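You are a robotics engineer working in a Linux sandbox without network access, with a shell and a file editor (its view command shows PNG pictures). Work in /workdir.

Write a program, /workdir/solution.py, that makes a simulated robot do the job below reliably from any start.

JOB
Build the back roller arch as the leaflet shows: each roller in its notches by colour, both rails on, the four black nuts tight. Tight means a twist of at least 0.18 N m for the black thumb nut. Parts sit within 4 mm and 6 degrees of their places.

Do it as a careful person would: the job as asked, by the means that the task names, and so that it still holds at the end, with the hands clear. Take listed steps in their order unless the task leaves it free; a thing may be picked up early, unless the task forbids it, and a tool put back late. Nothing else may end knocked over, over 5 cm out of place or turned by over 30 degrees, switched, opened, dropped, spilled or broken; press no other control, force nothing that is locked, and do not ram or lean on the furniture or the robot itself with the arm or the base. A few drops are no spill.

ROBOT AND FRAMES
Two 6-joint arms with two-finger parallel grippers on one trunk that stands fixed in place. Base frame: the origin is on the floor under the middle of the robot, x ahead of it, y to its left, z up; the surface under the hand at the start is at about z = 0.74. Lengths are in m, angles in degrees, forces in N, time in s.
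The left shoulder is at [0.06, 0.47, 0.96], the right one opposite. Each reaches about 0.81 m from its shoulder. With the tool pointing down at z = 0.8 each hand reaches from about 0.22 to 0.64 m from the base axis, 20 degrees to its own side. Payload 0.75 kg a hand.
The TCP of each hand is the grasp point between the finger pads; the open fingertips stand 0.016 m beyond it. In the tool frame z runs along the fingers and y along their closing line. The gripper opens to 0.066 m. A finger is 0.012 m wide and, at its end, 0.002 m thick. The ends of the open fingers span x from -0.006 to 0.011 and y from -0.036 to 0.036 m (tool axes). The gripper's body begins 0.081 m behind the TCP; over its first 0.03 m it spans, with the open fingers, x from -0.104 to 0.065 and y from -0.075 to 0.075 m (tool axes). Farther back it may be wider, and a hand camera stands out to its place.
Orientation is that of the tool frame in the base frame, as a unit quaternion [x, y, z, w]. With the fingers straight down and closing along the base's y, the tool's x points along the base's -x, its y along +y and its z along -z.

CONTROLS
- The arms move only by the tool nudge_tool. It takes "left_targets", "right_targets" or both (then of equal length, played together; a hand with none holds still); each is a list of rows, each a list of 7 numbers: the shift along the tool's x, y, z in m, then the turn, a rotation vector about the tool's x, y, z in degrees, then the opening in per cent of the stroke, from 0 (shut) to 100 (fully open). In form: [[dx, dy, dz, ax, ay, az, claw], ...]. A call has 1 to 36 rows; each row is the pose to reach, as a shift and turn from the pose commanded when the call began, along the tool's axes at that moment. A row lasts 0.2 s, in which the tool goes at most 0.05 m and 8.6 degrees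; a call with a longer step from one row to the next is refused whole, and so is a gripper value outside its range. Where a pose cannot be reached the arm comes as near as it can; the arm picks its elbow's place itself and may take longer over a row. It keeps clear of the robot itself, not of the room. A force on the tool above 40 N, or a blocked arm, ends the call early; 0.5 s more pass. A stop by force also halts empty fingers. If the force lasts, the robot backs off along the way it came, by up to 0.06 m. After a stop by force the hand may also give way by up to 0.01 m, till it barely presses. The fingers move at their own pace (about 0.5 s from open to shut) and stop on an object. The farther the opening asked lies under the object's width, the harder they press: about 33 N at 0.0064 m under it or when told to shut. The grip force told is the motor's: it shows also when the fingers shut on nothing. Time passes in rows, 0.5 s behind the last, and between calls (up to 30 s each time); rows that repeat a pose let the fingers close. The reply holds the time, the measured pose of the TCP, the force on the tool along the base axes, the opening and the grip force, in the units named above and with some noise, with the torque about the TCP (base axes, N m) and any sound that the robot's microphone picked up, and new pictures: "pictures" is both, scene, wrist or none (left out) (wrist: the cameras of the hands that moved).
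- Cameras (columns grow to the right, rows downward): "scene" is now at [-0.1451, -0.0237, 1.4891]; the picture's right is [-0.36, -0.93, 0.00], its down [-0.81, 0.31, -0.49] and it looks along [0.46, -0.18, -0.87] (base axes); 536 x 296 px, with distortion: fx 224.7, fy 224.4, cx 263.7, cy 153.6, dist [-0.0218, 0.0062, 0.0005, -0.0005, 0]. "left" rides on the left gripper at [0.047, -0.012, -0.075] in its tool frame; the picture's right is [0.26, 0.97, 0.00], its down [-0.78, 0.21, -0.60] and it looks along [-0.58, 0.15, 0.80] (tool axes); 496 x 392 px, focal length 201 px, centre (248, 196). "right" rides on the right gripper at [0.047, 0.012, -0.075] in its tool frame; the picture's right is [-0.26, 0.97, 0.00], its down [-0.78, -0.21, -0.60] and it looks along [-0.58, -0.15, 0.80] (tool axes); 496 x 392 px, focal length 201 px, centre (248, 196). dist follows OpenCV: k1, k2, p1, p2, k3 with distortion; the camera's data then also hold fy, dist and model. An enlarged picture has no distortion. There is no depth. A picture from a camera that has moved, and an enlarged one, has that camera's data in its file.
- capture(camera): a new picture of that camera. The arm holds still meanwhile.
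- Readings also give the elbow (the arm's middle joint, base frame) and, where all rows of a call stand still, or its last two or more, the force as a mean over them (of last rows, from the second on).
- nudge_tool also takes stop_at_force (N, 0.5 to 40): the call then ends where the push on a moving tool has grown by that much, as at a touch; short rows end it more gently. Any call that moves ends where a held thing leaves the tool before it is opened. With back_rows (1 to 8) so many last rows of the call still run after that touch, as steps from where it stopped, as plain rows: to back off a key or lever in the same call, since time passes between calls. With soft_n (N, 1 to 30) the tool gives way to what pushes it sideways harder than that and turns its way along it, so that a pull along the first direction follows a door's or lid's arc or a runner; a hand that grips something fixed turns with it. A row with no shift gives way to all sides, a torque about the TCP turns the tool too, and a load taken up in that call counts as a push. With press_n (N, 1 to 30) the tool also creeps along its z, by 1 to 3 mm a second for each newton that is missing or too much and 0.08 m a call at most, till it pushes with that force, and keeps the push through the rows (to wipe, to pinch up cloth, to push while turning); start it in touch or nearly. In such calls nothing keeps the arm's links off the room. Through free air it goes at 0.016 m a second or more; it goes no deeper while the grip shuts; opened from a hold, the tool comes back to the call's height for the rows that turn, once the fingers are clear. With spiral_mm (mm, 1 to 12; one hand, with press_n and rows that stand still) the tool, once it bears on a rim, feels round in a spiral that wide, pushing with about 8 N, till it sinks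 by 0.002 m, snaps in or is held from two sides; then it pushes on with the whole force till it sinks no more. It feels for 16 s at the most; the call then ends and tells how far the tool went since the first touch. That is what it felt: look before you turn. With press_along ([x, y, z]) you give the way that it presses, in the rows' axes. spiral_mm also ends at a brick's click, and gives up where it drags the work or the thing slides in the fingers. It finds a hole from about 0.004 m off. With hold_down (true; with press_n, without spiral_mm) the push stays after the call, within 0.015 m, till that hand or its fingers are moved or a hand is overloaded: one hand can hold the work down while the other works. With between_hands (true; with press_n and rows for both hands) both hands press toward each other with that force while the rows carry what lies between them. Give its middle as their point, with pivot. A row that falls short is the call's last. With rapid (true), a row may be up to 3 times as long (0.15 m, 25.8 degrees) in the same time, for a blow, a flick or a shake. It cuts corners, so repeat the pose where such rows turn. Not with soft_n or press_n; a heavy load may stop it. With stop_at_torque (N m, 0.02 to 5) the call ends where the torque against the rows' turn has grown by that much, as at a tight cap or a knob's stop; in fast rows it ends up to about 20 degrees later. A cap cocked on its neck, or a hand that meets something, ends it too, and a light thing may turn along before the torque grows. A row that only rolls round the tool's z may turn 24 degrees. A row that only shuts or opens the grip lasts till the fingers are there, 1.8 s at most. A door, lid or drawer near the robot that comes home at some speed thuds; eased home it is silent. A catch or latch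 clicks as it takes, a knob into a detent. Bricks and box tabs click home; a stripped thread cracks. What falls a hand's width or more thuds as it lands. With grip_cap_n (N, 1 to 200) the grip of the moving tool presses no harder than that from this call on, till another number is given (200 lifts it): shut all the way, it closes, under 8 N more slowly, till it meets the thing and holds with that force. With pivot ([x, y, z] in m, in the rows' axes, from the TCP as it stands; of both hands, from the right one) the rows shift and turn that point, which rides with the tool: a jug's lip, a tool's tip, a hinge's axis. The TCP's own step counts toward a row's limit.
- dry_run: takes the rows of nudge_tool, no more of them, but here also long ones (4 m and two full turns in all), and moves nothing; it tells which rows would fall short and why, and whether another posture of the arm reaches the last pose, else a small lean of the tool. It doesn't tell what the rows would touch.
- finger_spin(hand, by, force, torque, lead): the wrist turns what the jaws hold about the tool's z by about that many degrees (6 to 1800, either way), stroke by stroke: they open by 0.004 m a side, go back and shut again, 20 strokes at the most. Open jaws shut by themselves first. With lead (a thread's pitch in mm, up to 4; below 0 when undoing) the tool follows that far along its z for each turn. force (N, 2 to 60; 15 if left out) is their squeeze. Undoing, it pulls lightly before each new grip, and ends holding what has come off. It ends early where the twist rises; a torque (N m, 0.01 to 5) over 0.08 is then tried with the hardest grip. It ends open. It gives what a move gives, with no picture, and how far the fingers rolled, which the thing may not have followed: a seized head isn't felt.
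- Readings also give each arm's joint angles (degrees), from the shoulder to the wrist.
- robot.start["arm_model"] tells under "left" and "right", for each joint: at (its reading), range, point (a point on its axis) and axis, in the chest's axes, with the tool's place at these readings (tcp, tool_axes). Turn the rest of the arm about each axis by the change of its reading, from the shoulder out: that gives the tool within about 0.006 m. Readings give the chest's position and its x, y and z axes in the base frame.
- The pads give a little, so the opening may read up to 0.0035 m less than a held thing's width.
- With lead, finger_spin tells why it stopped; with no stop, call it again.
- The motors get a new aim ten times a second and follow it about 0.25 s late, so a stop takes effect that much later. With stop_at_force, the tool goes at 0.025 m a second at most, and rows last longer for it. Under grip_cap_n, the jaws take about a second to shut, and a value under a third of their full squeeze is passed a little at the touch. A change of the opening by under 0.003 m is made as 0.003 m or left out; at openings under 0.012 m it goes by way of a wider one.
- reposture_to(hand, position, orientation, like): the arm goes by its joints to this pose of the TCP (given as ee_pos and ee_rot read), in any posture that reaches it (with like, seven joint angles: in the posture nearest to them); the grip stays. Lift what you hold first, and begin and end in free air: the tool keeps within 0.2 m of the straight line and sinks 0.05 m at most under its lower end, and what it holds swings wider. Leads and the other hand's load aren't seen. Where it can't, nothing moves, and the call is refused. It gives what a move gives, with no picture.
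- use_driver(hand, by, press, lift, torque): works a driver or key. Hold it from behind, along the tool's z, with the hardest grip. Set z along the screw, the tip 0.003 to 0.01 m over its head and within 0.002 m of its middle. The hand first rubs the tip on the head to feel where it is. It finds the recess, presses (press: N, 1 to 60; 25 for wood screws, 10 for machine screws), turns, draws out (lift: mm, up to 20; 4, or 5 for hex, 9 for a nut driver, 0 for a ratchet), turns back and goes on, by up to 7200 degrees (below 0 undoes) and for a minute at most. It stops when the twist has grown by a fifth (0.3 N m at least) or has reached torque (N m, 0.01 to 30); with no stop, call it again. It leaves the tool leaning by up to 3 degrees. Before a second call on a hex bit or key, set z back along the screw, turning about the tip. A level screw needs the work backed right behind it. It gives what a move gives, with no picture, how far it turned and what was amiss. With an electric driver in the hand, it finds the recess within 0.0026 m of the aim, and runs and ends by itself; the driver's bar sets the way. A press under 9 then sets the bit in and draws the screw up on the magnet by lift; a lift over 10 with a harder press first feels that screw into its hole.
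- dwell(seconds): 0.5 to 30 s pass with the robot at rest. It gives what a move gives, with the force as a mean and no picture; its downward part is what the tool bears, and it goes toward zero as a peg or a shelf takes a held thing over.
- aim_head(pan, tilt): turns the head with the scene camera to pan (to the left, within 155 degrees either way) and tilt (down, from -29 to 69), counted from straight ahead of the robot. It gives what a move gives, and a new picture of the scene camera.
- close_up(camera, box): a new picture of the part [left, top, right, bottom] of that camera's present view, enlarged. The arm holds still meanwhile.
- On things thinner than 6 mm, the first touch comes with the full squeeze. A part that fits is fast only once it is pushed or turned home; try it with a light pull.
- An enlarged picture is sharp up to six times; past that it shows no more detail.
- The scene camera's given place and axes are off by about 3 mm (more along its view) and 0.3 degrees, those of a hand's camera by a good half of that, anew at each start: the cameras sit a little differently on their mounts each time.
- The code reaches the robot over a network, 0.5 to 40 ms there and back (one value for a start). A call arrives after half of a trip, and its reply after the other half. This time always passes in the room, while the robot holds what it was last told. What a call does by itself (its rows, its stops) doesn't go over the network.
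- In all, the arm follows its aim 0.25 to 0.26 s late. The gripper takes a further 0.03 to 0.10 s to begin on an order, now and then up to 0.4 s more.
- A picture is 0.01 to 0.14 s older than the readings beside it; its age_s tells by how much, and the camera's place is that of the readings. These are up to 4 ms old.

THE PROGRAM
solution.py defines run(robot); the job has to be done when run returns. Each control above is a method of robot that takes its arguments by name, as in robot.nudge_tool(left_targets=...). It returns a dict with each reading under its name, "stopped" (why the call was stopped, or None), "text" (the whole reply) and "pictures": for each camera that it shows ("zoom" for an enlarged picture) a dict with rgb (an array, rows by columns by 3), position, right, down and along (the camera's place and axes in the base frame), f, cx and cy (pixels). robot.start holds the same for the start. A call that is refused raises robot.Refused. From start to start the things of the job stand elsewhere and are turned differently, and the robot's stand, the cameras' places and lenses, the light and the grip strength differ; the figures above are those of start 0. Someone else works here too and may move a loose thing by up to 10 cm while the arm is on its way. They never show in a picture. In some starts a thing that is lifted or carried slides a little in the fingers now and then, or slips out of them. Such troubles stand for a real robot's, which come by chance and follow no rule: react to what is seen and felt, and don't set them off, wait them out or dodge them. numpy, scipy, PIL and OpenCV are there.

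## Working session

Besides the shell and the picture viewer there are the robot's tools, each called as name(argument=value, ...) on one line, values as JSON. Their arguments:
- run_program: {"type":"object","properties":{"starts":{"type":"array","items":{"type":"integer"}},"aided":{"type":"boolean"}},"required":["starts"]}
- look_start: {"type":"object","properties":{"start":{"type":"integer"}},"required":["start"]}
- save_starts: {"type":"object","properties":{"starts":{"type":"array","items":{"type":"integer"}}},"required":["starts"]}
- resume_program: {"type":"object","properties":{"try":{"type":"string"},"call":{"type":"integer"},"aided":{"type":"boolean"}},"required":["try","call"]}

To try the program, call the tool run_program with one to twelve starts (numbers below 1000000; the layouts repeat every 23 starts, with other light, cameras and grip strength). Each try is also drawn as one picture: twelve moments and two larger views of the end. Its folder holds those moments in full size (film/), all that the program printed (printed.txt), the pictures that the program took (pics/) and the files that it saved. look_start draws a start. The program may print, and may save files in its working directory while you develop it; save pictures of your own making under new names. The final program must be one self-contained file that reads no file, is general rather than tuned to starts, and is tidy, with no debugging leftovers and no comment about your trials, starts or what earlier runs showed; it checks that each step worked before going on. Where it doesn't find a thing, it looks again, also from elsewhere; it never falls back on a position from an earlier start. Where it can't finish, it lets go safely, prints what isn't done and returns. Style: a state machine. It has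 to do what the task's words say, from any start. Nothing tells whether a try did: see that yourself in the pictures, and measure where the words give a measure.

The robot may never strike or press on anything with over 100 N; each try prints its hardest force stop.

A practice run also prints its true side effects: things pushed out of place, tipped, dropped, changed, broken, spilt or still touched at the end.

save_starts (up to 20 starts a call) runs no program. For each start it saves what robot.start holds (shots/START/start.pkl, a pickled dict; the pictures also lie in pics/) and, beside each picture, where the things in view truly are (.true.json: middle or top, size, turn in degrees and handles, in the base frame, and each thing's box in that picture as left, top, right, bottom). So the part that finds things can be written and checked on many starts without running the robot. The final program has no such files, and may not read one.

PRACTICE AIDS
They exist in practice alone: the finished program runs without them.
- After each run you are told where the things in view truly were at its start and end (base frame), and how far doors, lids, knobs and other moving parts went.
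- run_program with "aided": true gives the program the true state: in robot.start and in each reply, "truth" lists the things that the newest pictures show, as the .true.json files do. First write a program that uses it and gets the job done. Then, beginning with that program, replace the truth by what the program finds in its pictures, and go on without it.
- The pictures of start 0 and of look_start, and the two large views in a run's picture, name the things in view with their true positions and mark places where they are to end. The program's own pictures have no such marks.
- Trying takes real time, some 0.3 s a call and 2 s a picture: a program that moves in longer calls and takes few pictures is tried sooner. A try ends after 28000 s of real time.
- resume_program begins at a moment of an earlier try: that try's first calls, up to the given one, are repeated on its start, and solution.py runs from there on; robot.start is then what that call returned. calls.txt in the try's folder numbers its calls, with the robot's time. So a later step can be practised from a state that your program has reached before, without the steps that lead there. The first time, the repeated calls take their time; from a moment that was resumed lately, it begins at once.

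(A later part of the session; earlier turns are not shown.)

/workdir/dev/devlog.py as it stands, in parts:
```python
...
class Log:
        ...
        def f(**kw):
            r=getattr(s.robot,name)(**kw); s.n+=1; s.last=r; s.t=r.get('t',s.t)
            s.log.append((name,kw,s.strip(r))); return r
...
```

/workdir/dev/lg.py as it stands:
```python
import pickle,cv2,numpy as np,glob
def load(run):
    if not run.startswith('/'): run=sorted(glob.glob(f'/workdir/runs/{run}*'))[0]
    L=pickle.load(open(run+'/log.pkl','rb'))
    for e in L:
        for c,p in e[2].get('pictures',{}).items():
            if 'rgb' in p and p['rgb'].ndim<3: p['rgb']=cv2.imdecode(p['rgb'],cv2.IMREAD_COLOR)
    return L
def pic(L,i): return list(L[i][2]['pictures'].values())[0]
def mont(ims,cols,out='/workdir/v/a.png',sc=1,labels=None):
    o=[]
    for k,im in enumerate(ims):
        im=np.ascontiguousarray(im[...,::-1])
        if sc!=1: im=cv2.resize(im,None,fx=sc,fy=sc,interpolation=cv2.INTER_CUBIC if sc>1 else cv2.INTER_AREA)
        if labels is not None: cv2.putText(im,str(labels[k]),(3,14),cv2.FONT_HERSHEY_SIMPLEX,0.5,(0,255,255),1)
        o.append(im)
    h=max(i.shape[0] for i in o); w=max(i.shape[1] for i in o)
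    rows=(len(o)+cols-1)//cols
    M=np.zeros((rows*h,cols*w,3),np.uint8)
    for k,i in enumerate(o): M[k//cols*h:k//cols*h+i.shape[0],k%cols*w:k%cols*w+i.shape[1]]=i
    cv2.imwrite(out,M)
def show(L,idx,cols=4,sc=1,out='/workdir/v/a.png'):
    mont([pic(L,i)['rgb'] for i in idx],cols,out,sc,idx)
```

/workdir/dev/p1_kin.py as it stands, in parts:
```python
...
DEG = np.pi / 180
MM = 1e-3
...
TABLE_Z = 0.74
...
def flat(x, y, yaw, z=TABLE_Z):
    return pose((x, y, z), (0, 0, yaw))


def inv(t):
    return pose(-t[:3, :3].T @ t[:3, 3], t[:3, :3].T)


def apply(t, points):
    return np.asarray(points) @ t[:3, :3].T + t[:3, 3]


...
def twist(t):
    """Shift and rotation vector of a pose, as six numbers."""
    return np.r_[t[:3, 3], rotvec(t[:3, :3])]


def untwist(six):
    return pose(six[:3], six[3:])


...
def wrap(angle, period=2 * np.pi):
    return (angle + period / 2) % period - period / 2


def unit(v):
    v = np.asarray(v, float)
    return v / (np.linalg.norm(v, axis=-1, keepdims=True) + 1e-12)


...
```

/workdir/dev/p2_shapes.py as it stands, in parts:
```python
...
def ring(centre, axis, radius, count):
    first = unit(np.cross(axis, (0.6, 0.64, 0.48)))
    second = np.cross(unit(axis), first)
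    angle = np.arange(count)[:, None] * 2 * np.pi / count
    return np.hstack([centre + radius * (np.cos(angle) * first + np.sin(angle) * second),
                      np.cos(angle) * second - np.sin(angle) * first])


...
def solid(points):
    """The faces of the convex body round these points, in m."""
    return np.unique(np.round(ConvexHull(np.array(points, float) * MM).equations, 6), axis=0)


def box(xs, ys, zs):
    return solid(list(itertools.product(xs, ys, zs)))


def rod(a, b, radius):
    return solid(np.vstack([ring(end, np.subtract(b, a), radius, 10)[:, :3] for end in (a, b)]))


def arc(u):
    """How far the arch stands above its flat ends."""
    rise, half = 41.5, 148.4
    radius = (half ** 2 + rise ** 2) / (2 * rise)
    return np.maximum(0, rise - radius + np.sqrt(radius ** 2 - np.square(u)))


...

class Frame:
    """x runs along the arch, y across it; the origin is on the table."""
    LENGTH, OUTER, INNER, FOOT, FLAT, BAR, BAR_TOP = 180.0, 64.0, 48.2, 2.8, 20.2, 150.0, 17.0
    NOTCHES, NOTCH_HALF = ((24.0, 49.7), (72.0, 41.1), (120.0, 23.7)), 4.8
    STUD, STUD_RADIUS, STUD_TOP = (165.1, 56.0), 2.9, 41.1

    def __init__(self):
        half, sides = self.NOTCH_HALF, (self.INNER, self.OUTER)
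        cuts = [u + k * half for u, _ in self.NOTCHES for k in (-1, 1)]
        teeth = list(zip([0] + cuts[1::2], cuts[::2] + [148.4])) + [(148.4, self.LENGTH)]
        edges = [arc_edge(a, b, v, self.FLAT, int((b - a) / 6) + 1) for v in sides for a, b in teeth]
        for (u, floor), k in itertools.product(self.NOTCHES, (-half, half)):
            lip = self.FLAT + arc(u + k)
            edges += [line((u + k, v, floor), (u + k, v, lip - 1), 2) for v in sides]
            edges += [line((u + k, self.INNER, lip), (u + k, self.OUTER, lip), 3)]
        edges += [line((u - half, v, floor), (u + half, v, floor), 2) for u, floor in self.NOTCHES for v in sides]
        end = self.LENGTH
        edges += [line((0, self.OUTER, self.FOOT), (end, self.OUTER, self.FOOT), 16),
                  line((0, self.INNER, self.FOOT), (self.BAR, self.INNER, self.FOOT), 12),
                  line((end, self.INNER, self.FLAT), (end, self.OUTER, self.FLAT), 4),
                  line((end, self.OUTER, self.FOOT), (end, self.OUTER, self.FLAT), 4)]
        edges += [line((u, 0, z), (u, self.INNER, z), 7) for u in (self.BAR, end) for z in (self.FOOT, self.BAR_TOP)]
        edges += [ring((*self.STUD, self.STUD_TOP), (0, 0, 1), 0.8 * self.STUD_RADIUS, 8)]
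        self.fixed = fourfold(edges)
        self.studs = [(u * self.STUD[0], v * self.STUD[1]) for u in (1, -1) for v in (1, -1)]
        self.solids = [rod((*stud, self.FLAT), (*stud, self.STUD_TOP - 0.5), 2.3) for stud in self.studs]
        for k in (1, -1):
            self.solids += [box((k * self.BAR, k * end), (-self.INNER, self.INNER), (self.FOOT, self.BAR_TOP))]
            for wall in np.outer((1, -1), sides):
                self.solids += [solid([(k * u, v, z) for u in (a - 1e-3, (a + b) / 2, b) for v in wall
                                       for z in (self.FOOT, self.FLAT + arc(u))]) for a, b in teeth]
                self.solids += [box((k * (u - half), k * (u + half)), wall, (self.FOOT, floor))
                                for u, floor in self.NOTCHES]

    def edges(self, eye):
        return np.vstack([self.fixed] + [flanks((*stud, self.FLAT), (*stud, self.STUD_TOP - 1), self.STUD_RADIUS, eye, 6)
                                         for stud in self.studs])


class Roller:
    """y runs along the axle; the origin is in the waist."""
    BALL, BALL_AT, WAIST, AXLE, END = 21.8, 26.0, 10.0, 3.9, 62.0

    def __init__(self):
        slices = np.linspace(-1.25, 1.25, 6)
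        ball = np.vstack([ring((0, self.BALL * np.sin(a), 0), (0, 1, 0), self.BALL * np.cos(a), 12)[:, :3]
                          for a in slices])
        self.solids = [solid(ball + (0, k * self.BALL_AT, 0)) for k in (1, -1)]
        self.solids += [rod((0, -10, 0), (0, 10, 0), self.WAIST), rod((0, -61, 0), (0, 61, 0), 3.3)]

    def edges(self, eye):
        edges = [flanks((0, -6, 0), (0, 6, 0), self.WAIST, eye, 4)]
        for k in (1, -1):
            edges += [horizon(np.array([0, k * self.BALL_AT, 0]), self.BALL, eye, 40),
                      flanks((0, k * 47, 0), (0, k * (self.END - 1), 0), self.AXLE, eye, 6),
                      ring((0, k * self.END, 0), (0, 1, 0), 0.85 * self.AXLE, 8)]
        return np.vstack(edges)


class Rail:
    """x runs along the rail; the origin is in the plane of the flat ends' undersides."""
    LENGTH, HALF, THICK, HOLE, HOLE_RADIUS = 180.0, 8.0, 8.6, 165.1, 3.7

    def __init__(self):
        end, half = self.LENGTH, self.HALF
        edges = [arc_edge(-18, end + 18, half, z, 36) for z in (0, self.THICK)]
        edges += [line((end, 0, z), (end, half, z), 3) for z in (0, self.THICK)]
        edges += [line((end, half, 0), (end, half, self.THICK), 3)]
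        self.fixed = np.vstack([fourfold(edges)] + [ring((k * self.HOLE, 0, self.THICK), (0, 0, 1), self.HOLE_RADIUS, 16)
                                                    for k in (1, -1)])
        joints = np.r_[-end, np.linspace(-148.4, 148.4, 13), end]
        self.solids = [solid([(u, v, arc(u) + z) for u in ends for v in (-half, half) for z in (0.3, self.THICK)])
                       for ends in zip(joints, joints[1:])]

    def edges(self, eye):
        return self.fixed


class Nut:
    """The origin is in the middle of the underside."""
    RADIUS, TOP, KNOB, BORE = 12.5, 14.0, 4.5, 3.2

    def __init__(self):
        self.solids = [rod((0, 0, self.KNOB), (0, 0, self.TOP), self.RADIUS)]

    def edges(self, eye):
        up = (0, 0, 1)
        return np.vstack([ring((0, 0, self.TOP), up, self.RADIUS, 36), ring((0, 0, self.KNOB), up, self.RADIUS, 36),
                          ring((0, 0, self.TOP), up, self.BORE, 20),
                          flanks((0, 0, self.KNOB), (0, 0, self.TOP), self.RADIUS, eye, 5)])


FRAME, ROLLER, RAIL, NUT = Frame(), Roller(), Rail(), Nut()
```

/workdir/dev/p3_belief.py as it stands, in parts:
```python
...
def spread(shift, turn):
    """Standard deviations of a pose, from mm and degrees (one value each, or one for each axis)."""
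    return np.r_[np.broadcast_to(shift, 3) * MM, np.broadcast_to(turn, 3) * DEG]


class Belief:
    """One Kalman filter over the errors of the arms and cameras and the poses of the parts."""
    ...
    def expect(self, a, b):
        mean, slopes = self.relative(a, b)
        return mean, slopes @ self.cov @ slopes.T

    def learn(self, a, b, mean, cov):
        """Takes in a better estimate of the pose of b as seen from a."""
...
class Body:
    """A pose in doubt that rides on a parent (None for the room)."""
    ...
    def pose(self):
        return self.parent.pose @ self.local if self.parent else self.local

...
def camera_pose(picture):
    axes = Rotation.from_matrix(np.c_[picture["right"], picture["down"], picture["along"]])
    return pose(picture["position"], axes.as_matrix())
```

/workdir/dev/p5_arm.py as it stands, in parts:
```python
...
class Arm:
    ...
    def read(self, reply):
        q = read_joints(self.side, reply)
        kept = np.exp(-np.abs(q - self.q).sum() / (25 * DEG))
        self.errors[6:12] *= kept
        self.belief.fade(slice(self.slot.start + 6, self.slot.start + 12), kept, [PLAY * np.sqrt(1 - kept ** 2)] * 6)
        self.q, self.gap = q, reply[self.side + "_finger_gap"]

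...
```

```bash
cd /workdir/dev && python3 - <<'E'
from lg import *
ims=[];lab=[]
for run in sorted(glob.glob('/workdir/runs/010_*')):
    L=load(run);z=[e[2]['pictures']['zoom'] for e in L if e[0]=='close_up']
    ims+=[z[0]['rgb'],z[3]['rgb']];lab+=[run[-7:]]*2
    print({k:v for k,v in z[0].items() if k in('f','cx','cy')},z[0]['rgb'].shape)
mont(ims,4,sc=.9,labels=lab)
E
```

```text
{'f': 515.5, 'cx': 252.3, 'cy': 121.9} (294, 536, 3)
{'f': 531.6, 'cx': 247.7, 'cy': 119.5} (294, 536, 3)
{'f': 487.9, 'cx': 254.2, 'cy': 123.5} (294, 536, 3)
{'f': 436.2, 'cx': 258.6, 'cy': 129.4} (294, 536, 3)
{'f': 541.1, 'cx': 247.6, 'cy': 118.7} (294, 536, 3)
{'f': 483.8, 'cx': 258.2, 'cy': 128.7} (294, 536, 3)
{'f': 538.7, 'cx': 255.4, 'cy': 123.3} (294, 536, 3)
{'f': 471.5, 'cx': 259.0, 'cy': 129.2} (294, 536, 3)
```

View /workdir/v/a.png

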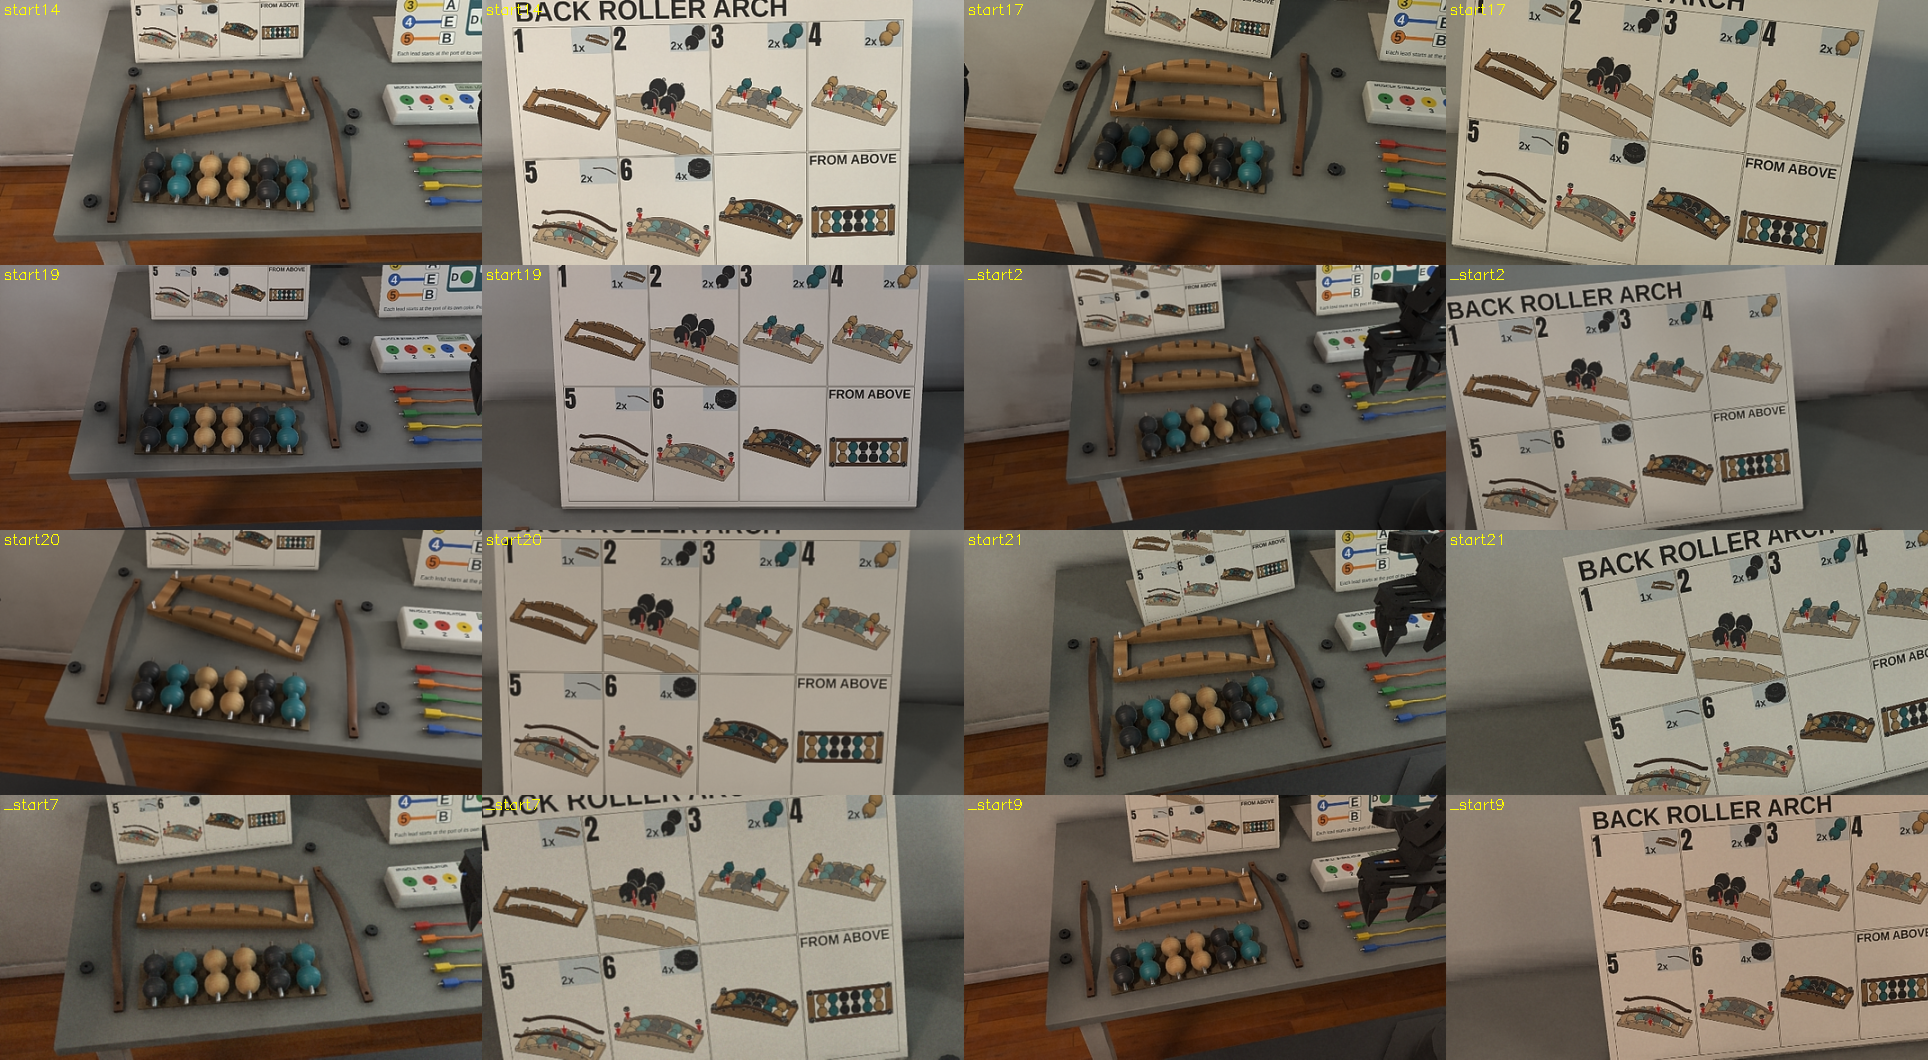

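```bash
cd /workdir/dev && cat > col.py <<'E'
from lg import *
exec(open('p1_kin.py').read());exec(open('p2_shapes.py').read());exec(open('p3_belief.py').read())
np.set_printoptions(precision=2,suppress=True,linewidth=220,formatter={'float':lambda x:'%5.2f'%x})
from collections import defaultdict
S=defaultdict(list);ims=[]
for run in sorted(glob.glob('/workdir/runs/010_*')):
    L=load(run);z=[e[2]['pictures']['zoom'] for e in L if e[0]=='close_up'];T=L[0][2]['truth'];p=z[0]
    C=inv(camera_pose(p));im=cv2.GaussianBlur(p['rgb'].astype(np.float32),(0,0),.8)
    def at(P):
        c=apply(C,P);u=(c[:,:2]/c[:,2:]*p['f']+[p['cx'],p['cy']]).astype(int);return im[np.clip(u[:,1],0,293),np.clip(u[:,0],0,535)]
    fr=[t for t in T if 'frame' in t['name']][0]['centre']
    g=np.random.rand(2000,3)*[.35,.6,0]+[.36,fr[1]-.33,.74];c=at(g);sat=(c.max(1)-c.min(1))/c.max(1);tab=np.median(c[sat<np.percentile(sat,60)],0)
    print(run[-7:],tab)
    n=np.log((im+4)/(tab+4));f=np.dstack([n.mean(2),n[...,0]-n[...,2],n[...,1]-(n[...,0]+n[...,2])/2]);im=f
    ims.append(np.clip(np.dstack([f[...,1]*200+100,f[...,0]*130+128,f[...,2]*400+100]),0,255).astype(np.uint8))
    for t in T:
        P=flat(*t['centre'][:2],t['yaw']*DEG,0);nm=t['name']
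        if 'frame' in nm: pts=[(u,v,.745+arc(u*1e3)*MM*k+.006) for u in np.arange(-.144,.15,.048) for v in(-.056,.056) for k in(0,1)]
        elif 'rail' in nm: pts=[(u,0,.745+arc(u*1e3)*MM) for u in np.arange(-.15,.16,.02)]
        elif 'nut' in nm: pts=[(a,b,.749) for a in(-.005,.005) for b in(-.005,.005)]
        elif 'rest' in nm: pts=[(u,v,.75) for u in(-.168,.168) for v in(-.04,0,.04)]
        elif 'roller' in nm: pts=[(a,v+b,.768) for a in(-.01,0,.01) for v in(-.026,.026) for b in(-.01,0,.01)]
        else: continue
        S[nm]+=list(at(apply(P,pts)))
    S['table']+=list(at(g)[sat<np.percentile(sat,60)])
for k,v in S.items(): print(k.ljust(20),*[np.percentile(np.array(v)[:,j],[3,15,50,85,97]) for j in range(3)])
mont(ims[:6],3)
E
python3 col.py
```

```text
start14 [95.93 92.95 84.52]
start17 [81.60 77.96 66.19]
start19 [73.91 72.08 69.38]
_start2 [67.21 64.41 58.55]
start20 [85.35 82.14 75.40]
start21 [81.61 79.30 69.97]
_start7 [81.02 78.68 70.51]
_start9 [82.29 73.21 63.00]
roller frame         [-0.52 -0.31 -0.06  0.14  0.27] [ 0.54  0.61  0.67  0.77  0.84] [ 0.02  0.03  0.05  0.06  0.07]
beige roller         [-0.13  0.07  0.30  0.46  0.55] [ 0.37  0.44  0.54  0.62  0.68] [ 0.03  0.04  0.05  0.06  0.06]
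teal roller          [-0.68 -0.40 -0.11  0.06  0.15] [-1.01 -0.93 -0.85 -0.70 -0.58] [ 0.19  0.24  0.29  0.33  0.37]
black roller         [-1.12 -0.85 -0.62 -0.37 -0.24] [-0.27 -0.16 -0.08 -0.00  0.11] [-0.05 -0.04 -0.03 -0.01  0.01]
curved keeper rail   [-0.61 -0.52 -0.41 -0.23 -0.07] [ 0.26  0.36  0.46  0.54  0.60] [-0.07 -0.06 -0.05 -0.04 -0.03]
black thumb nut      [-1.27 -0.94 -0.70 -0.47 -0.27] [-0.16 -0.13 -0.08 -0.02  0.06] [-0.04 -0.03 -0.02 -0.00  0.01]
ribbed roller rest   [-0.69 -0.50 -0.27 -0.06  0.15] [-0.81 -0.44  0.10  0.29  0.34] [-0.01  0.00  0.03  0.12  0.27]
table                [-0.82 -0.35  0.00  0.16  0.28] [-0.15 -0.05 -0.01  0.04  0.17] [-0.03 -0.01  0.00  0.01  0.03]
```

```bash
cd /workdir/dev && python3 - <<'E'
s=open('p2_shapes.py').read()
s=s.replace('''class Frame:
''','''class Shape:
    """Edges to fit, convex solids that hide things, and spots that do and don't show the part's colour."""
    REST_Z = TABLE_Z

    def __init__(self, solids, spots=(), halo=()):
        self.faces = np.vstack(solids)
        self.firsts = np.cumsum([0] + [len(faces) for faces in solids[:-1]])
        self.spots, self.halo = np.array(spots) * MM, np.array(halo) * MM

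    def hides(self, eye, points, grown):
        """Which of the points (own axes) lie behind or within the solids, grown by so much."""
        at_eye = self.faces @ np.r_[eye, 1] - grown
        change = (points - eye) @ self.faces[:, :3].T
        crossing = -at_eye / np.where(np.abs(change) < 1e-12, 1e-12, change)
        enters = np.maximum.reduceat(np.where(change < -1e-12, crossing, 0), self.firsts, axis=1)
        leaves = np.minimum.reduceat(np.where(change < -1e-12, 1, crossing), self.firsts, axis=1)
        return (np.maximum(enters, 0) < np.minimum(leaves, 1)).any(1)


class Frame(Shape):
''').replace('class Roller:','class Roller(Shape):').replace('class Rail:','class Rail(Shape):').replace('class Nut:','class Nut(Shape):').replace('self.solids','solids')
s=s.replace('''                                for u, floor in self.NOTCHES]
''','''                           for u, floor in self.NOTCHES]
        stations = (-170, -140, -96, -48, 0, 48, 96, 140, 170)
        spots = [(u, v, z) for u in stations for v in (-56, 56) for z in (9, 15 + arc(u))]
        spots += [(u, v, 10) for u in (-165, 165) for v in (-30, 0, 30)]
        halo = [(u, v, z) for u in stations[1::2] for v in (-76, 76) for z in (0, 26 + arc(u))]
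        halo += [(u, v, 10) for u in (-192, 192) for v in (-45, -15, 15, 45)]
        super().__init__(solids, spots, halo)
''').replace('''                                       for z in (self.FOOT, self.FLAT + arc(u))])''','''                                  for z in (self.FOOT, self.FLAT + arc(u))])''')
s=s.replace('''rod((0, -61, 0), (0, 61, 0), 3.3)]
''','''rod((0, -61, 0), (0, 61, 0), 3.3)]
        spots = [(x, y, 0) for x in (-12, 0, 12) for y in (-36, -26, -16, 16, 26, 36)] + [(0, 0, 3)] * 4
        halo = [(x, y, 0) for x in (-28, 28) for y in (-40, -5, 5, 40)] + [(x, y, 0) for x in (-9, 9) for y in (-62, 62)]
        super().__init__(solids, spots, halo)
''').replace('''21.8, 26.0, 10.0, 3.9, 62.0
''','''21.8, 26.0, 10.0, 3.9, 62.0
    REST_Z = TABLE_Z + 0.026
''')
s=s.replace('''                       for ends in zip(joints, joints[1:])]
''','''                  for ends in zip(joints, joints[1:])]
        stations = np.linspace(-172, 172, 19)
        halo = [(u, v, 4 + arc(u)) for u in stations[::2] for v in (-17, 17)] + [(-190, 0, 4), (190, 0, 4)] * 2
        super().__init__(solids, [(u, v, 5 + arc(u)) for u in stations for v in (-3, 3)], halo)
''')
s=s.replace('''        solids = [rod((0, 0, self.KNOB), (0, 0, self.TOP), self.RADIUS)]
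''','''        spots = np.vstack([ring((0, 0, 9), (0, 0, 1), radius, 8)[:, :3] for radius in (4, 10)])
        halo = ring((0, 0, 8), (0, 0, 1), 24, 16)[:, :3]
        super().__init__([rod((0, 0, self.KNOB), (0, 0, self.TOP), self.RADIUS)], spots, halo)
''')
s=s.replace('''FRAME, ROLLER, RAIL, NUT = Frame(), Roller(), Rail(), Nut()
''','''class Hand(Shape):
    """The fingers at some opening, in the tool's axes; with the gripper's body and wrist for other cameras."""

    def __init__(self, gap, whole=False):
        self.half = half = gap / MM / 2
        finger = np.array([(-2, 0, 17), (12, 0, 17), (-2, 3, 17), (12, 3, 17),
                           (-11, 0, -62), (30, 0, -62), (-11, 36, -62), (30, 36, -62)])
        solids = [solid((finger + (0, half, 0)) * (1, k, 1)) for k in (1, -1)]
        if whole:
            solids += [box((-105, 75), (-78, 78), (-150, -60)), box((-60, 60), (-60, 60), (-260, -150))]
        super().__init__(solids)


FRAME, ROLLER, RAIL, NUT = Frame(), Roller(), Rail(), Nut()
''')
open('p2_shapes.py','w').write(s)
E
cat > p4_vision.py <<'E'
# ---------------------------------------------------------------- pictures

RANDOM = np.random.default_rng(0)


def ramp(x, low, high):
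    return np.clip((x - low) / (high - low), 0, 1)


# How well a pixel fits each colour, from its lightness, warmth and greenness (logarithms, against the table's).
COLOURS = {
    "wood": lambda light, warm, green: ramp(warm, 0.2, 0.4) * ramp(green, -0.025, 0.01),
    "beige": lambda light, warm, green: ramp(warm, 0.15, 0.3) * ramp(green, -0.025, 0.01) * ramp(light, -0.3, 0.1),
    "brown": lambda light, warm, green: ramp(warm, 0.12, 0.3) * ramp(green, 0.005, -0.025),
    "teal": lambda light, warm, green: ramp(warm, -0.3, -0.55),
    "black": lambda light, warm, green: ramp(light, -0.15, -0.5) * ramp(np.abs(warm + 0.08), 0.32, 0.16),
}


class View:
    """A picture without distortion and the camera that took it."""

    def __init__(self, picture, camera, hand=None):
        self.camera, self.hand = camera, hand
        self.f, self.centre = picture["f"], np.array([picture["cx"], picture["cy"]])
        rgb = picture["rgb"].astype(np.float32)
        self.size = np.array(rgb.shape[1::-1])
        logs = np.log(cv2.GaussianBlur(rgb, (0, 0), 0.8) + 4)
        self.tones = logs @ np.float32([[1 / 3, 1, -0.5], [1 / 3, 0, 1], [1 / 3, -1, -0.5]])
        table = self.table_tone()
        self.tones -= table
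        grey = rgb @ np.float32([0.3, 0.55, 0.15])
        layers = np.dstack([grey, 1.4 * (rgb[..., 0] - grey), 1.4 * (rgb[..., 2] - grey)])
        self.layers = cv2.GaussianBlur(layers, (0, 0), 0.7) * float(100 / np.exp(table[0]))

    def project(self, points):
        return points[..., :2] / np.maximum(points[..., 2:], 1e-3) * self.f + self.centre

    def rays(self, pixels):
        return np.c_[(pixels - self.centre) / self.f, np.ones(len(pixels))]

    def on_level(self, pixels, z):
        """Where these pixels' rays meet a level plane."""
        place = self.camera.pose
        rays = self.rays(pixels) @ place[:3, :3].T
        return place[:3, 3] + rays * ((z - place[2, 3]) / np.minimum(rays[:, 2], -1e-6))[:, None]

    def shows(self, points):
        """Which points (camera axes) fall within the picture and clear of the camera's own fingers."""
        pixels = self.project(points)
        shown = (points[:, 2] > 0.02) & (pixels > 3).all(1) & (pixels < self.size - 3).all(1)
        if self.hand:
            mount = self.camera.local
            shown &= ~self.hand.hides(mount[:3, 3], apply(mount, points), 0.5 * MM)
        return shown

    def sample(self, image, pixels):
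        at = np.clip(pixels, 0, self.size - 1).astype(int)
        return image[..., at[..., 1], at[..., 0]]

    def table_tone(self):
        pixels = RANDOM.random((2500, 2)) * self.size
        hits = self.on_level(pixels, TABLE_Z)
        likely = (np.abs(hits[:, 0] - 0.55) < 0.22) & (np.abs(hits[:, 1]) < 0.5) & self.shows(self.rays(pixels))
        tones = self.sample(self.tones.transpose(2, 0, 1), pixels[likely] if likely.sum() > 50 else pixels).T
        tint = np.abs(tones[:, 1] - 0.12)
        grey = tones[tint <= max(0.12, np.percentile(tint, 30))]
        return np.median(grey[grey[:, 0] >= np.percentile(grey[:, 0], 30)], axis=0)

    def colour(self, name):
        return COLOURS[name](*self.tones.transpose(2, 0, 1))

    def edge_maps(self, colour):
        """For eight directions across an edge, how clear an edge lies near each pixel next to that colour."""
        near = cv2.dilate(self.colour(colour), np.ones((5, 5)))
        across, down = (cv2.Sobel(self.layers, -1, *order) / 8 for order in ((1, 0), (0, 1)))
        xx, xy, yy = (across ** 2).sum(-1), (across * down).sum(-1), (down ** 2).sum(-1)
        power = [np.sqrt(np.abs(xx * np.cos(a) ** 2 + xy * np.sin(2 * a) + yy * np.sin(a) ** 2))
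                 for a in np.arange(8) * np.pi / 8]
        return np.array([cv2.GaussianBlur(np.tanh(np.maximum(power[k] - 1.5 * power[k - 4], 0) / 6) * near, (0, 0), 1.8)
                         for k in range(8)])

    def nearest_edges(self, pixels, normals, sigma):
        """How far along each normal the likeliest edge lies, and how clear it is."""
        reach = int(2.5 * sigma.max()) + 2
        steps = np.arange(-reach, reach + 0.1, 0.5)
        at = pixels[:, None] + normals[:, None] * steps[:, None] - 0.5
        aside = (normals[:, ::-1] * (-1, 1))[:, None]
        profile = sum(cv2.remap(self.layers, np.float32(at + k * aside), None, cv2.INTER_LINEAR,
                                borderMode=cv2.BORDER_REPLICATE) for k in (-1, 0, 1)) / 3
        slope = np.linalg.norm(profile[:, 2:] - profile[:, :-2], axis=-1)
        before, here, after = slope[:, :-2], slope[:, 1:-1], slope[:, 2:]
        score = (here >= before) * (here > after) * np.tanh(here / 10) * np.exp(-0.5 * (steps[2:-2] / sigma[:, None]) ** 2)
        best = np.arange(len(score)), score.argmax(1)
        a, b, c = before[best], here[best], after[best]
        offsets = steps[2:-2][best[1]] + np.clip(0.25 * (a - c) / np.minimum(a - 2 * b + c, -1e-6), -0.5, 0.5)
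        return offsets, ramp(b, 2, 9) * (score[best] > 0.02)


class Fit:
    """Fits a shape's edges to a picture, from a guess of its pose (camera axes) with a covariance."""

    def __init__(self, view, shape, colour, guess, cov, covers):
        self.view, self.guess, self.prior = view, guess, np.linalg.inv(cov)
        self.shape, self.covers = shape, covers
        self.pose, self.cov, self.quality, self.count = guess, cov, 0.0, 0
        self.choose_edges(guess)
        pixels, normals, slopes, _, shown = self.project(guess)
        if shown.sum() < 12:
            return
        doubt = np.percentile(np.sqrt(np.einsum("nij,jk,nik->n", slopes[shown], cov, slopes[shown])), 80)
        starts = [guess]
        if doubt > 3:
            starts += self.likely_starts(colour, pixels[shown], normals[shown], slopes[shown] @ np.linalg.cholesky(cov))
        best = max((self.refine(start, min(doubt, 3.5), 5) for start in starts), key=lambda result: result[0])[1]
        self.choose_edges(best)
        _, self.pose, self.cov, self.quality, self.count = self.refine(best, 1.2, 3)

    def choose_edges(self, place):
        eye = inv(place)[:3, 3]
        edges = self.shape.edges(eye / MM)
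        points = edges[:, :3] * MM
        seen = np.abs(self.view.project(apply(place, points)) - self.view.size / 2) < self.view.size / 2 + 25
        edges, points = edges[seen.all(1)], points[seen.all(1)]
        seen = ~self.shape.hides(eye, points, -0.45 * MM)
        for shape, from_own in self.covers:
            seen[seen] = ~shape.hides(apply(from_own, eye), apply(from_own, points[seen]), 0.6 * MM)
        self.points, self.tangents = points[seen], edges[seen, 3:]

    def project(self, place):
        """The edge points' pixels, normals, motions with the pose, and pixels to a m, and which are shown."""
        points = apply(place, self.points)
        scale = self.view.f / np.maximum(points[:, 2], 0.01)
        by_shift = (place[:2, :3] - points[:, :2, None] / np.maximum(points[:, 2:, None], 0.01) * place[2, :3])
        by_shift *= scale[:, None, None]
        slopes = np.concatenate([by_shift, np.cross(self.points[:, None], by_shift)], axis=2)
        normals = unit(np.einsum("nij,nj->ni", by_shift, self.tangents))[:, ::-1] * (-1, 1)
        return self.view.project(points), normals, slopes, scale, self.view.shows(points)

    def likely_starts(self, colour, pixels, normals, slopes):
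        """Tries many poses within the doubt against the picture's edges."""
        maps = self.view.edge_maps(colour)
        some = RANDOM.permutation(len(pixels))[:130]
        pixels, slopes = pixels[some], slopes[some].reshape(-1, 6)
        ways = np.round(np.arctan2(normals[some, 1], normals[some, 0]) / np.pi * 8).astype(int) % 8

        def score(trials):
            at = np.clip(pixels + (trials @ slopes.T).reshape(len(trials), -1, 2), 0, self.view.size - 1).astype(int)
            return maps[ways, at[..., 1], at[..., 0]].mean(1) * np.exp(-0.012 * (trials ** 2).sum(1))

        trials = RANDOM.normal(size=(4000, 6)) * 1.3
        trials = trials[np.argsort(-score(trials))[:60]]
        fine = np.linalg.cholesky(np.linalg.inv(slopes.T @ slopes / len(pixels) / 2.5 ** 2 + 4 * np.eye(6)))
        trials, scores = climb(trials, score, fine, 10)
        kept = distinct(trials, scores, lambda a, b: np.sqrt(np.mean((slopes @ (a - b)) ** 2)) > 2.5, 3)
        return [self.guess @ untwist(np.linalg.cholesky(np.linalg.inv(self.prior)) @ trial) for trial in kept]

    def refine(self, place, doubt, rounds):
        for done in range(rounds):
            pixels, normals, slopes, scale, shown = self.project(place)
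            if shown.sum() < 12:
                return 0.0, place, self.cov, 0.0, 0
            pixels, normals, slopes, scale = pixels[shown], normals[shown], slopes[shown], scale[shown]
            noise = np.hypot(0.45, 0.2 * MM * scale)
            sigma = np.hypot(1.6 * noise, doubt * 0.6 ** done)
            offsets, clear = self.view.nearest_edges(pixels, normals, sigma)
            slopes = np.einsum("ni,nij->nj", normals, slopes)
            strayed, step = twist(inv(self.guess) @ place), np.zeros(6)
            for inner in range(4):
                misses = offsets - slopes @ step
                weights = clear / (1 + (misses / sigma * (1 + 0.4 * inner)) ** 2) / noise ** 2 * min(1, 60 / len(clear))
                information = slopes.T @ (slopes * weights[:, None]) + self.prior
                step = np.linalg.solve(information, slopes.T @ (weights * offsets) - self.prior @ strayed)
            place = place @ untwist(step)
        quality = np.mean(clear * np.exp(-0.5 * ((offsets - slopes @ step) / (1.6 * noise)) ** 2))
        merit = quality * np.exp(-0.008 * (strayed + step) @ self.prior @ (strayed + step))
        return merit, place, np.linalg.inv(information), quality, len(clear)


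def climb(trials, score, steps, rounds):
    """Improves each trial by random steps that shrink."""
    scores = score(trials)
    for done in range(rounds):
        moved = trials + RANDOM.normal(size=(6,) + trials.shape) @ steps.T * 0.87 ** done
        pool = np.concatenate([trials[None], moved])
        marks = np.vstack([scores, score(moved.reshape(-1, trials.shape[1])).reshape(6, -1)])
        best = marks.argmax(0), np.arange(len(trials))
        trials, scores = pool[best], marks[best]
    return trials, scores


def distinct(trials, scores, differ, count):
    kept = []
    for trial in trials[np.argsort(-scores)]:
        if len(kept) < count and all(differ(trial, other) for other in kept):
            kept.append(trial)
    return kept


def hunt(view, shape, colour, count):
    """Poses on the table at which the picture has the colour in that shape, the likeliest first."""
    fits = view.colour(colour)
    pixels = np.argwhere(fits > 0.6)[:, ::-1] + 0.5
    hits = view.on_level(pixels, shape.REST_Z + 0.01)
    pixels = pixels[(np.abs(hits[:, 0] - 0.55) < 0.3) & (np.abs(hits[:, 1]) < 0.6) & view.shows(view.rays(pixels))]
    if len(pixels) < 10:
        return []
    spots = shape.spots[RANDOM.integers(len(shape.spots), size=9000)]
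    hits = view.on_level(pixels[RANDOM.integers(len(pixels), size=len(spots))], shape.REST_Z + spots[:, 2])
    yaws = RANDOM.random(len(spots)) * np.pi
    middles = hits[:, 0] + 1j * hits[:, 1] - (spots[:, 0] + 1j * spots[:, 1]) * np.exp(1j * yaws)
    to_camera, smooth = inv(view.camera.pose), cv2.GaussianBlur(fits, (0, 0), 1)

    def shown(points, trials):
        level = trials[:, :1] + 1j * trials[:, 1:2] + (points[:, 0] + 1j * points[:, 1]) * np.exp(1j * trials[:, 2:])
        placed = np.dstack([level.real, level.imag, np.broadcast_to(shape.REST_Z + points[:, 2], level.shape)])
        at = view.project(apply(to_camera, placed))
        return np.where(((at > 0) & (at < view.size)).all(-1), view.sample(smooth, at), 0.4).mean(1)

    def score(trials):
        return shown(shape.spots, trials) - 0.7 * shown(shape.halo, trials)

    trials = np.c_[middles.real, middles.imag, yaws]
    size = np.linalg.norm(shape.spots[:, :2], axis=1).max()
    trials, scores = climb(trials[np.argsort(-score(trials))[:400]], score, np.diag([0.004, 0.004, 0.005 / size]), 12)
    round_shape = size < 0.02

    def differ(a, b):
        return np.hypot(*(a - b)[:2]) > 0.02 or not round_shape and abs(wrap(a[2] - b[2], np.pi)) > 25 * DEG

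    return [flat(*trial, shape.REST_Z) for trial in distinct(trials[scores > 0.4], scores[scores > 0.4], differ, count)]


E
cat > vt.py <<'E'
from lg import *
import time
for f in ('p1_kin','p2_shapes','p3_belief','p4_vision','p5_arm'): exec(open(f+'.py').read())
np.set_printoptions(precision=2,suppress=True,linewidth=220)
def draw(im,view,fit,col=(0,255,0),sc=1):
    px,n,_,_,sh=fit.project(fit.pose)
    for u in px[sh]*sc-.5: cv2.circle(im,(int(u[0]*16),int(u[1]*16)),10,col,-1,cv2.LINE_AA,4)
E
cat > t1.py <<'E'
exec(open('vt.py').read())
ims=[]
for run in sorted(glob.glob('/workdir/runs/010_*')):
    L=load(run);z=[e[2]['pictures']['zoom'] for e in L if e[0]=='close_up'];T=L[0][2]['truth']
    B=Belief();head=Body(B,spread(0.01,.001),camera_pose(z[0]));cam=Body(B,spread((3,3,5),.3),parent=head)
    v=View(z[0],cam);im=cv2.resize(z[0]['rgb'],None,fx=1.8,fy=1.8,interpolation=cv2.INTER_CUBIC);t0=time.time();print(run)
    for shape,col,nm,n in ((FRAME,'wood','frame',3),(ROLLER,'teal','teal',5),(ROLLER,'beige','beige',8),(ROLLER,'black','black r',6),(RAIL,'brown','rail',5),(NUT,'black','nut',10)):
        o=[]
        for P in hunt(v,shape,col,n):
            b=Body(B,spread((4,4,2.5 if shape is ROLLER else .5),(.3,.3,2 if shape in (FRAME,RAIL) else 6)),P)
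            f=Fit(v,shape,col,*B.expect(cam,b),[]);W=cam.pose@f.pose
            e=min((W[:2,3]-t['centre'][:2] for t in T if nm in t['name']),key=np.linalg.norm)*1000
            good=np.linalg.norm(e)<18
            o.append(f"{f.quality:.2f}"+(f"({e[0]:.0f},{e[1]:.0f})" if good else 'X'))
            if f.quality>.45: draw(im,v,f,(0,255,0) if good else (255,0,0),1.8)
            if shape is FRAME and f.quality>.5 and good: B.learn(cam,b,f.pose,f.cov)
        print('  ',nm,*o)
    print(time.time()-t0);ims.append(im)
mont(ims[:4],2)
E
python3 t1.py
```

```text
/workdir/runs/010_start14
   frame 0.86(1,3) 0.21X 0.18X
   teal 0.84(-4,5) 0.84(-4,6)
   beige 0.85(-4,5) 0.88(-4,5) 0.43X 0.48X 0.33X 0.34X 0.42X 0.37X
   black r 0.70(-3,4) 0.71(-4,5) 0.26X 0.69(-3,5) 0.21X 0.27X
   rail 0.84(-4,5) 0.76(-4,6) 0.68(-12,5) 0.84(-4,5) 0.76(-4,5)
   nut 0.86(-3,6) 0.89(-6,6) 0.89(-5,5) 0.28X 0.23X 0.25X 0.29X 0.90(-6,6) 0.19X 0.38X
4.0314271450042725
/workdir/runs/010_start17
   frame 0.83(1,-1) 0.17X 0.18X
   teal 0.82(0,-0) 0.86(-1,-1)
   beige 0.39X 0.50X 0.84(-1,-1) 0.35X 0.36X 0.29X 0.43X 0.36X
   black r 0.68(-0,-2) 0.69(2,0) 0.28X 0.69(3,1) 0.67(-0,-1) 0.30X
   rail 0.87(0,-0) 0.89(-1,-1) 0.88(-2,-1) 0.70X 0.68(17,-2)
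   nut 0.88(-2,-1) 0.90(-0,-0) 0.89(-0,-1) 0.88(-1,-1) 0.39X 0.42X 0.39X 0.32X 0.28X 0.27X
4.08301854133606
/workdir/runs/010_start19
   frame 0.86(-2,-5) 0.16X 0.12X
   teal 0.87(-1,-9) 0.87(-2,-9)
   beige 0.90(-1,-8) 0.87(-0,-9) 0.45X 0.48X 0.43X 0.36X 0.38X 0.40X
   black r 0.71(1,-9) 0.72(-0,-9) 0.25X 0.37X 0.17X 0.28X
   rail 0.84(-3,-10) 0.82(0,-9) 0.63X 0.80(-4,-10) 0.62X
   nut 0.92(-4,-9) 0.90(-1,-10) 0.87(-5,-11) 0.40X 0.32X 0.43X 0.29X 0.24X 0.34X 0.90(1,-8)
3.5872156620025635
/workdir/runs/010_start2
   frame 0.80(-0,-2) 0.20X 0.14X
   teal 0.85(-0,-2) 0.84(-0,-3)
   beige 0.90(-1,-2) 0.84(-1,-2) 0.43X 0.49X 0.42X 0.38X 0.38X 0.33X
   black r 0.78(0,-3) 0.67(1,-3) 0.66(1,-3) 0.40X 0.21X 0.29X
   rail 0.86(-1,-2) 0.83(-0,-1) 0.67(-13,-1) 0.71(-9,-2) 0.66X
   nut 0.86(-2,-2) 0.91(-2,-1) 0.40X 0.28X 0.44X 0.25X 0.89(-1,-2) 0.25X 0.78(-1,-2) 0.36X
3.347404718399048
/workdir/runs/010_start20
   frame 0.85(6,-1) 0.18X 0.13X
   teal 0.77(5,-2) 0.82(5,-2)
   beige 0.83(5,-2) 0.44X 0.78(4,-2) 0.47X 0.52X 0.38X 0.34X 0.33X
   black r 0.59(6,-1) 0.59(6,-2) 0.59(5,-2) 0.27X 0.27X 0.59(8,-1)
   rail 0.74(5,-1) 0.79(5,-2) 0.74(4,-1) 0.61(-14,-2) 0.50X
   nut 0.87(6,-2) 0.85(3,-2) 0.84(6,-1) 0.41X 0.38X 0.73(3,-2) 0.34X 0.32X 0.21X 0.20X
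3.421086072921753
/workdir/runs/010_start21
   frame 0.84(-1,-7) 0.22X 0.20X
   teal 0.82(-3,-7) 0.81(-1,-8)
   beige 0.84(-2,-8) 0.83(-2,-8) 0.42X 0.43X 0.46X 0.36X 0.32X 0.39X
   black r 0.78(-2,-7) 0.70(-1,-9) 0.39X 0.32X 0.35X 0.38X
   rail 0.88(-3,-7) 0.91(-1,-9) 0.72X 0.70(15,-7) 0.91(-1,-9)
   nut 0.85(-4,-7) 0.85(-2,-8) 0.27X 0.37X 0.65X 0.35X 0.90(-2,-8) 0.46X 0.38X 0.88(-3,-8)
3.2864034175872803
/workdir/runs/010_start7
   frame 0.85(-1,-6) 0.19X 0.17X
   teal 0.77(-1,-7) 0.77(-1,-7)
   beige 0.80(-1,-7) 0.80(-1,-7) 0.42X 0.46X 0.40X 0.35X 0.33X 0.37X
   black r 0.67(1,-7) 0.57(-0,-8) 0.27X 0.35X 0.29X 0.34X
   rail 0.82(-0,-8) 0.87(-1,-9) 0.68(-7,-8) 0.62X 0.87(-2,-8)
   nut 0.90(-2,-8) 0.79(-2,-10) 0.84(-1,-8) 0.35X 0.25X 0.35X 0.29X 0.44X 0.37X 0.31X
3.4206130504608154
/workdir/runs/010_start9
   frame 0.88(-5,-1) 0.18X 0.21X
   teal 0.84(-6,1) 0.81(-5,1)
   beige 0.86(-5,1) 0.84(-5,1) 0.46X 0.52X 0.46X 0.38X 0.42X 0.31X
   black r 0.82(-4,2) 0.72(-5,1) 0.33X 0.40(-3,-10) 0.21X 0.26X
   rail 0.90(-5,2) 0.84(-7,1) 0.73X 0.72(13,2) 0.84(-8,1)
   nut 0.81(-9,1) 0.88(-8,2) 0.34X 0.33X 0.34X 0.36X 0.39X 0.41X 0.33X 0.27X
3.684779644012451
```

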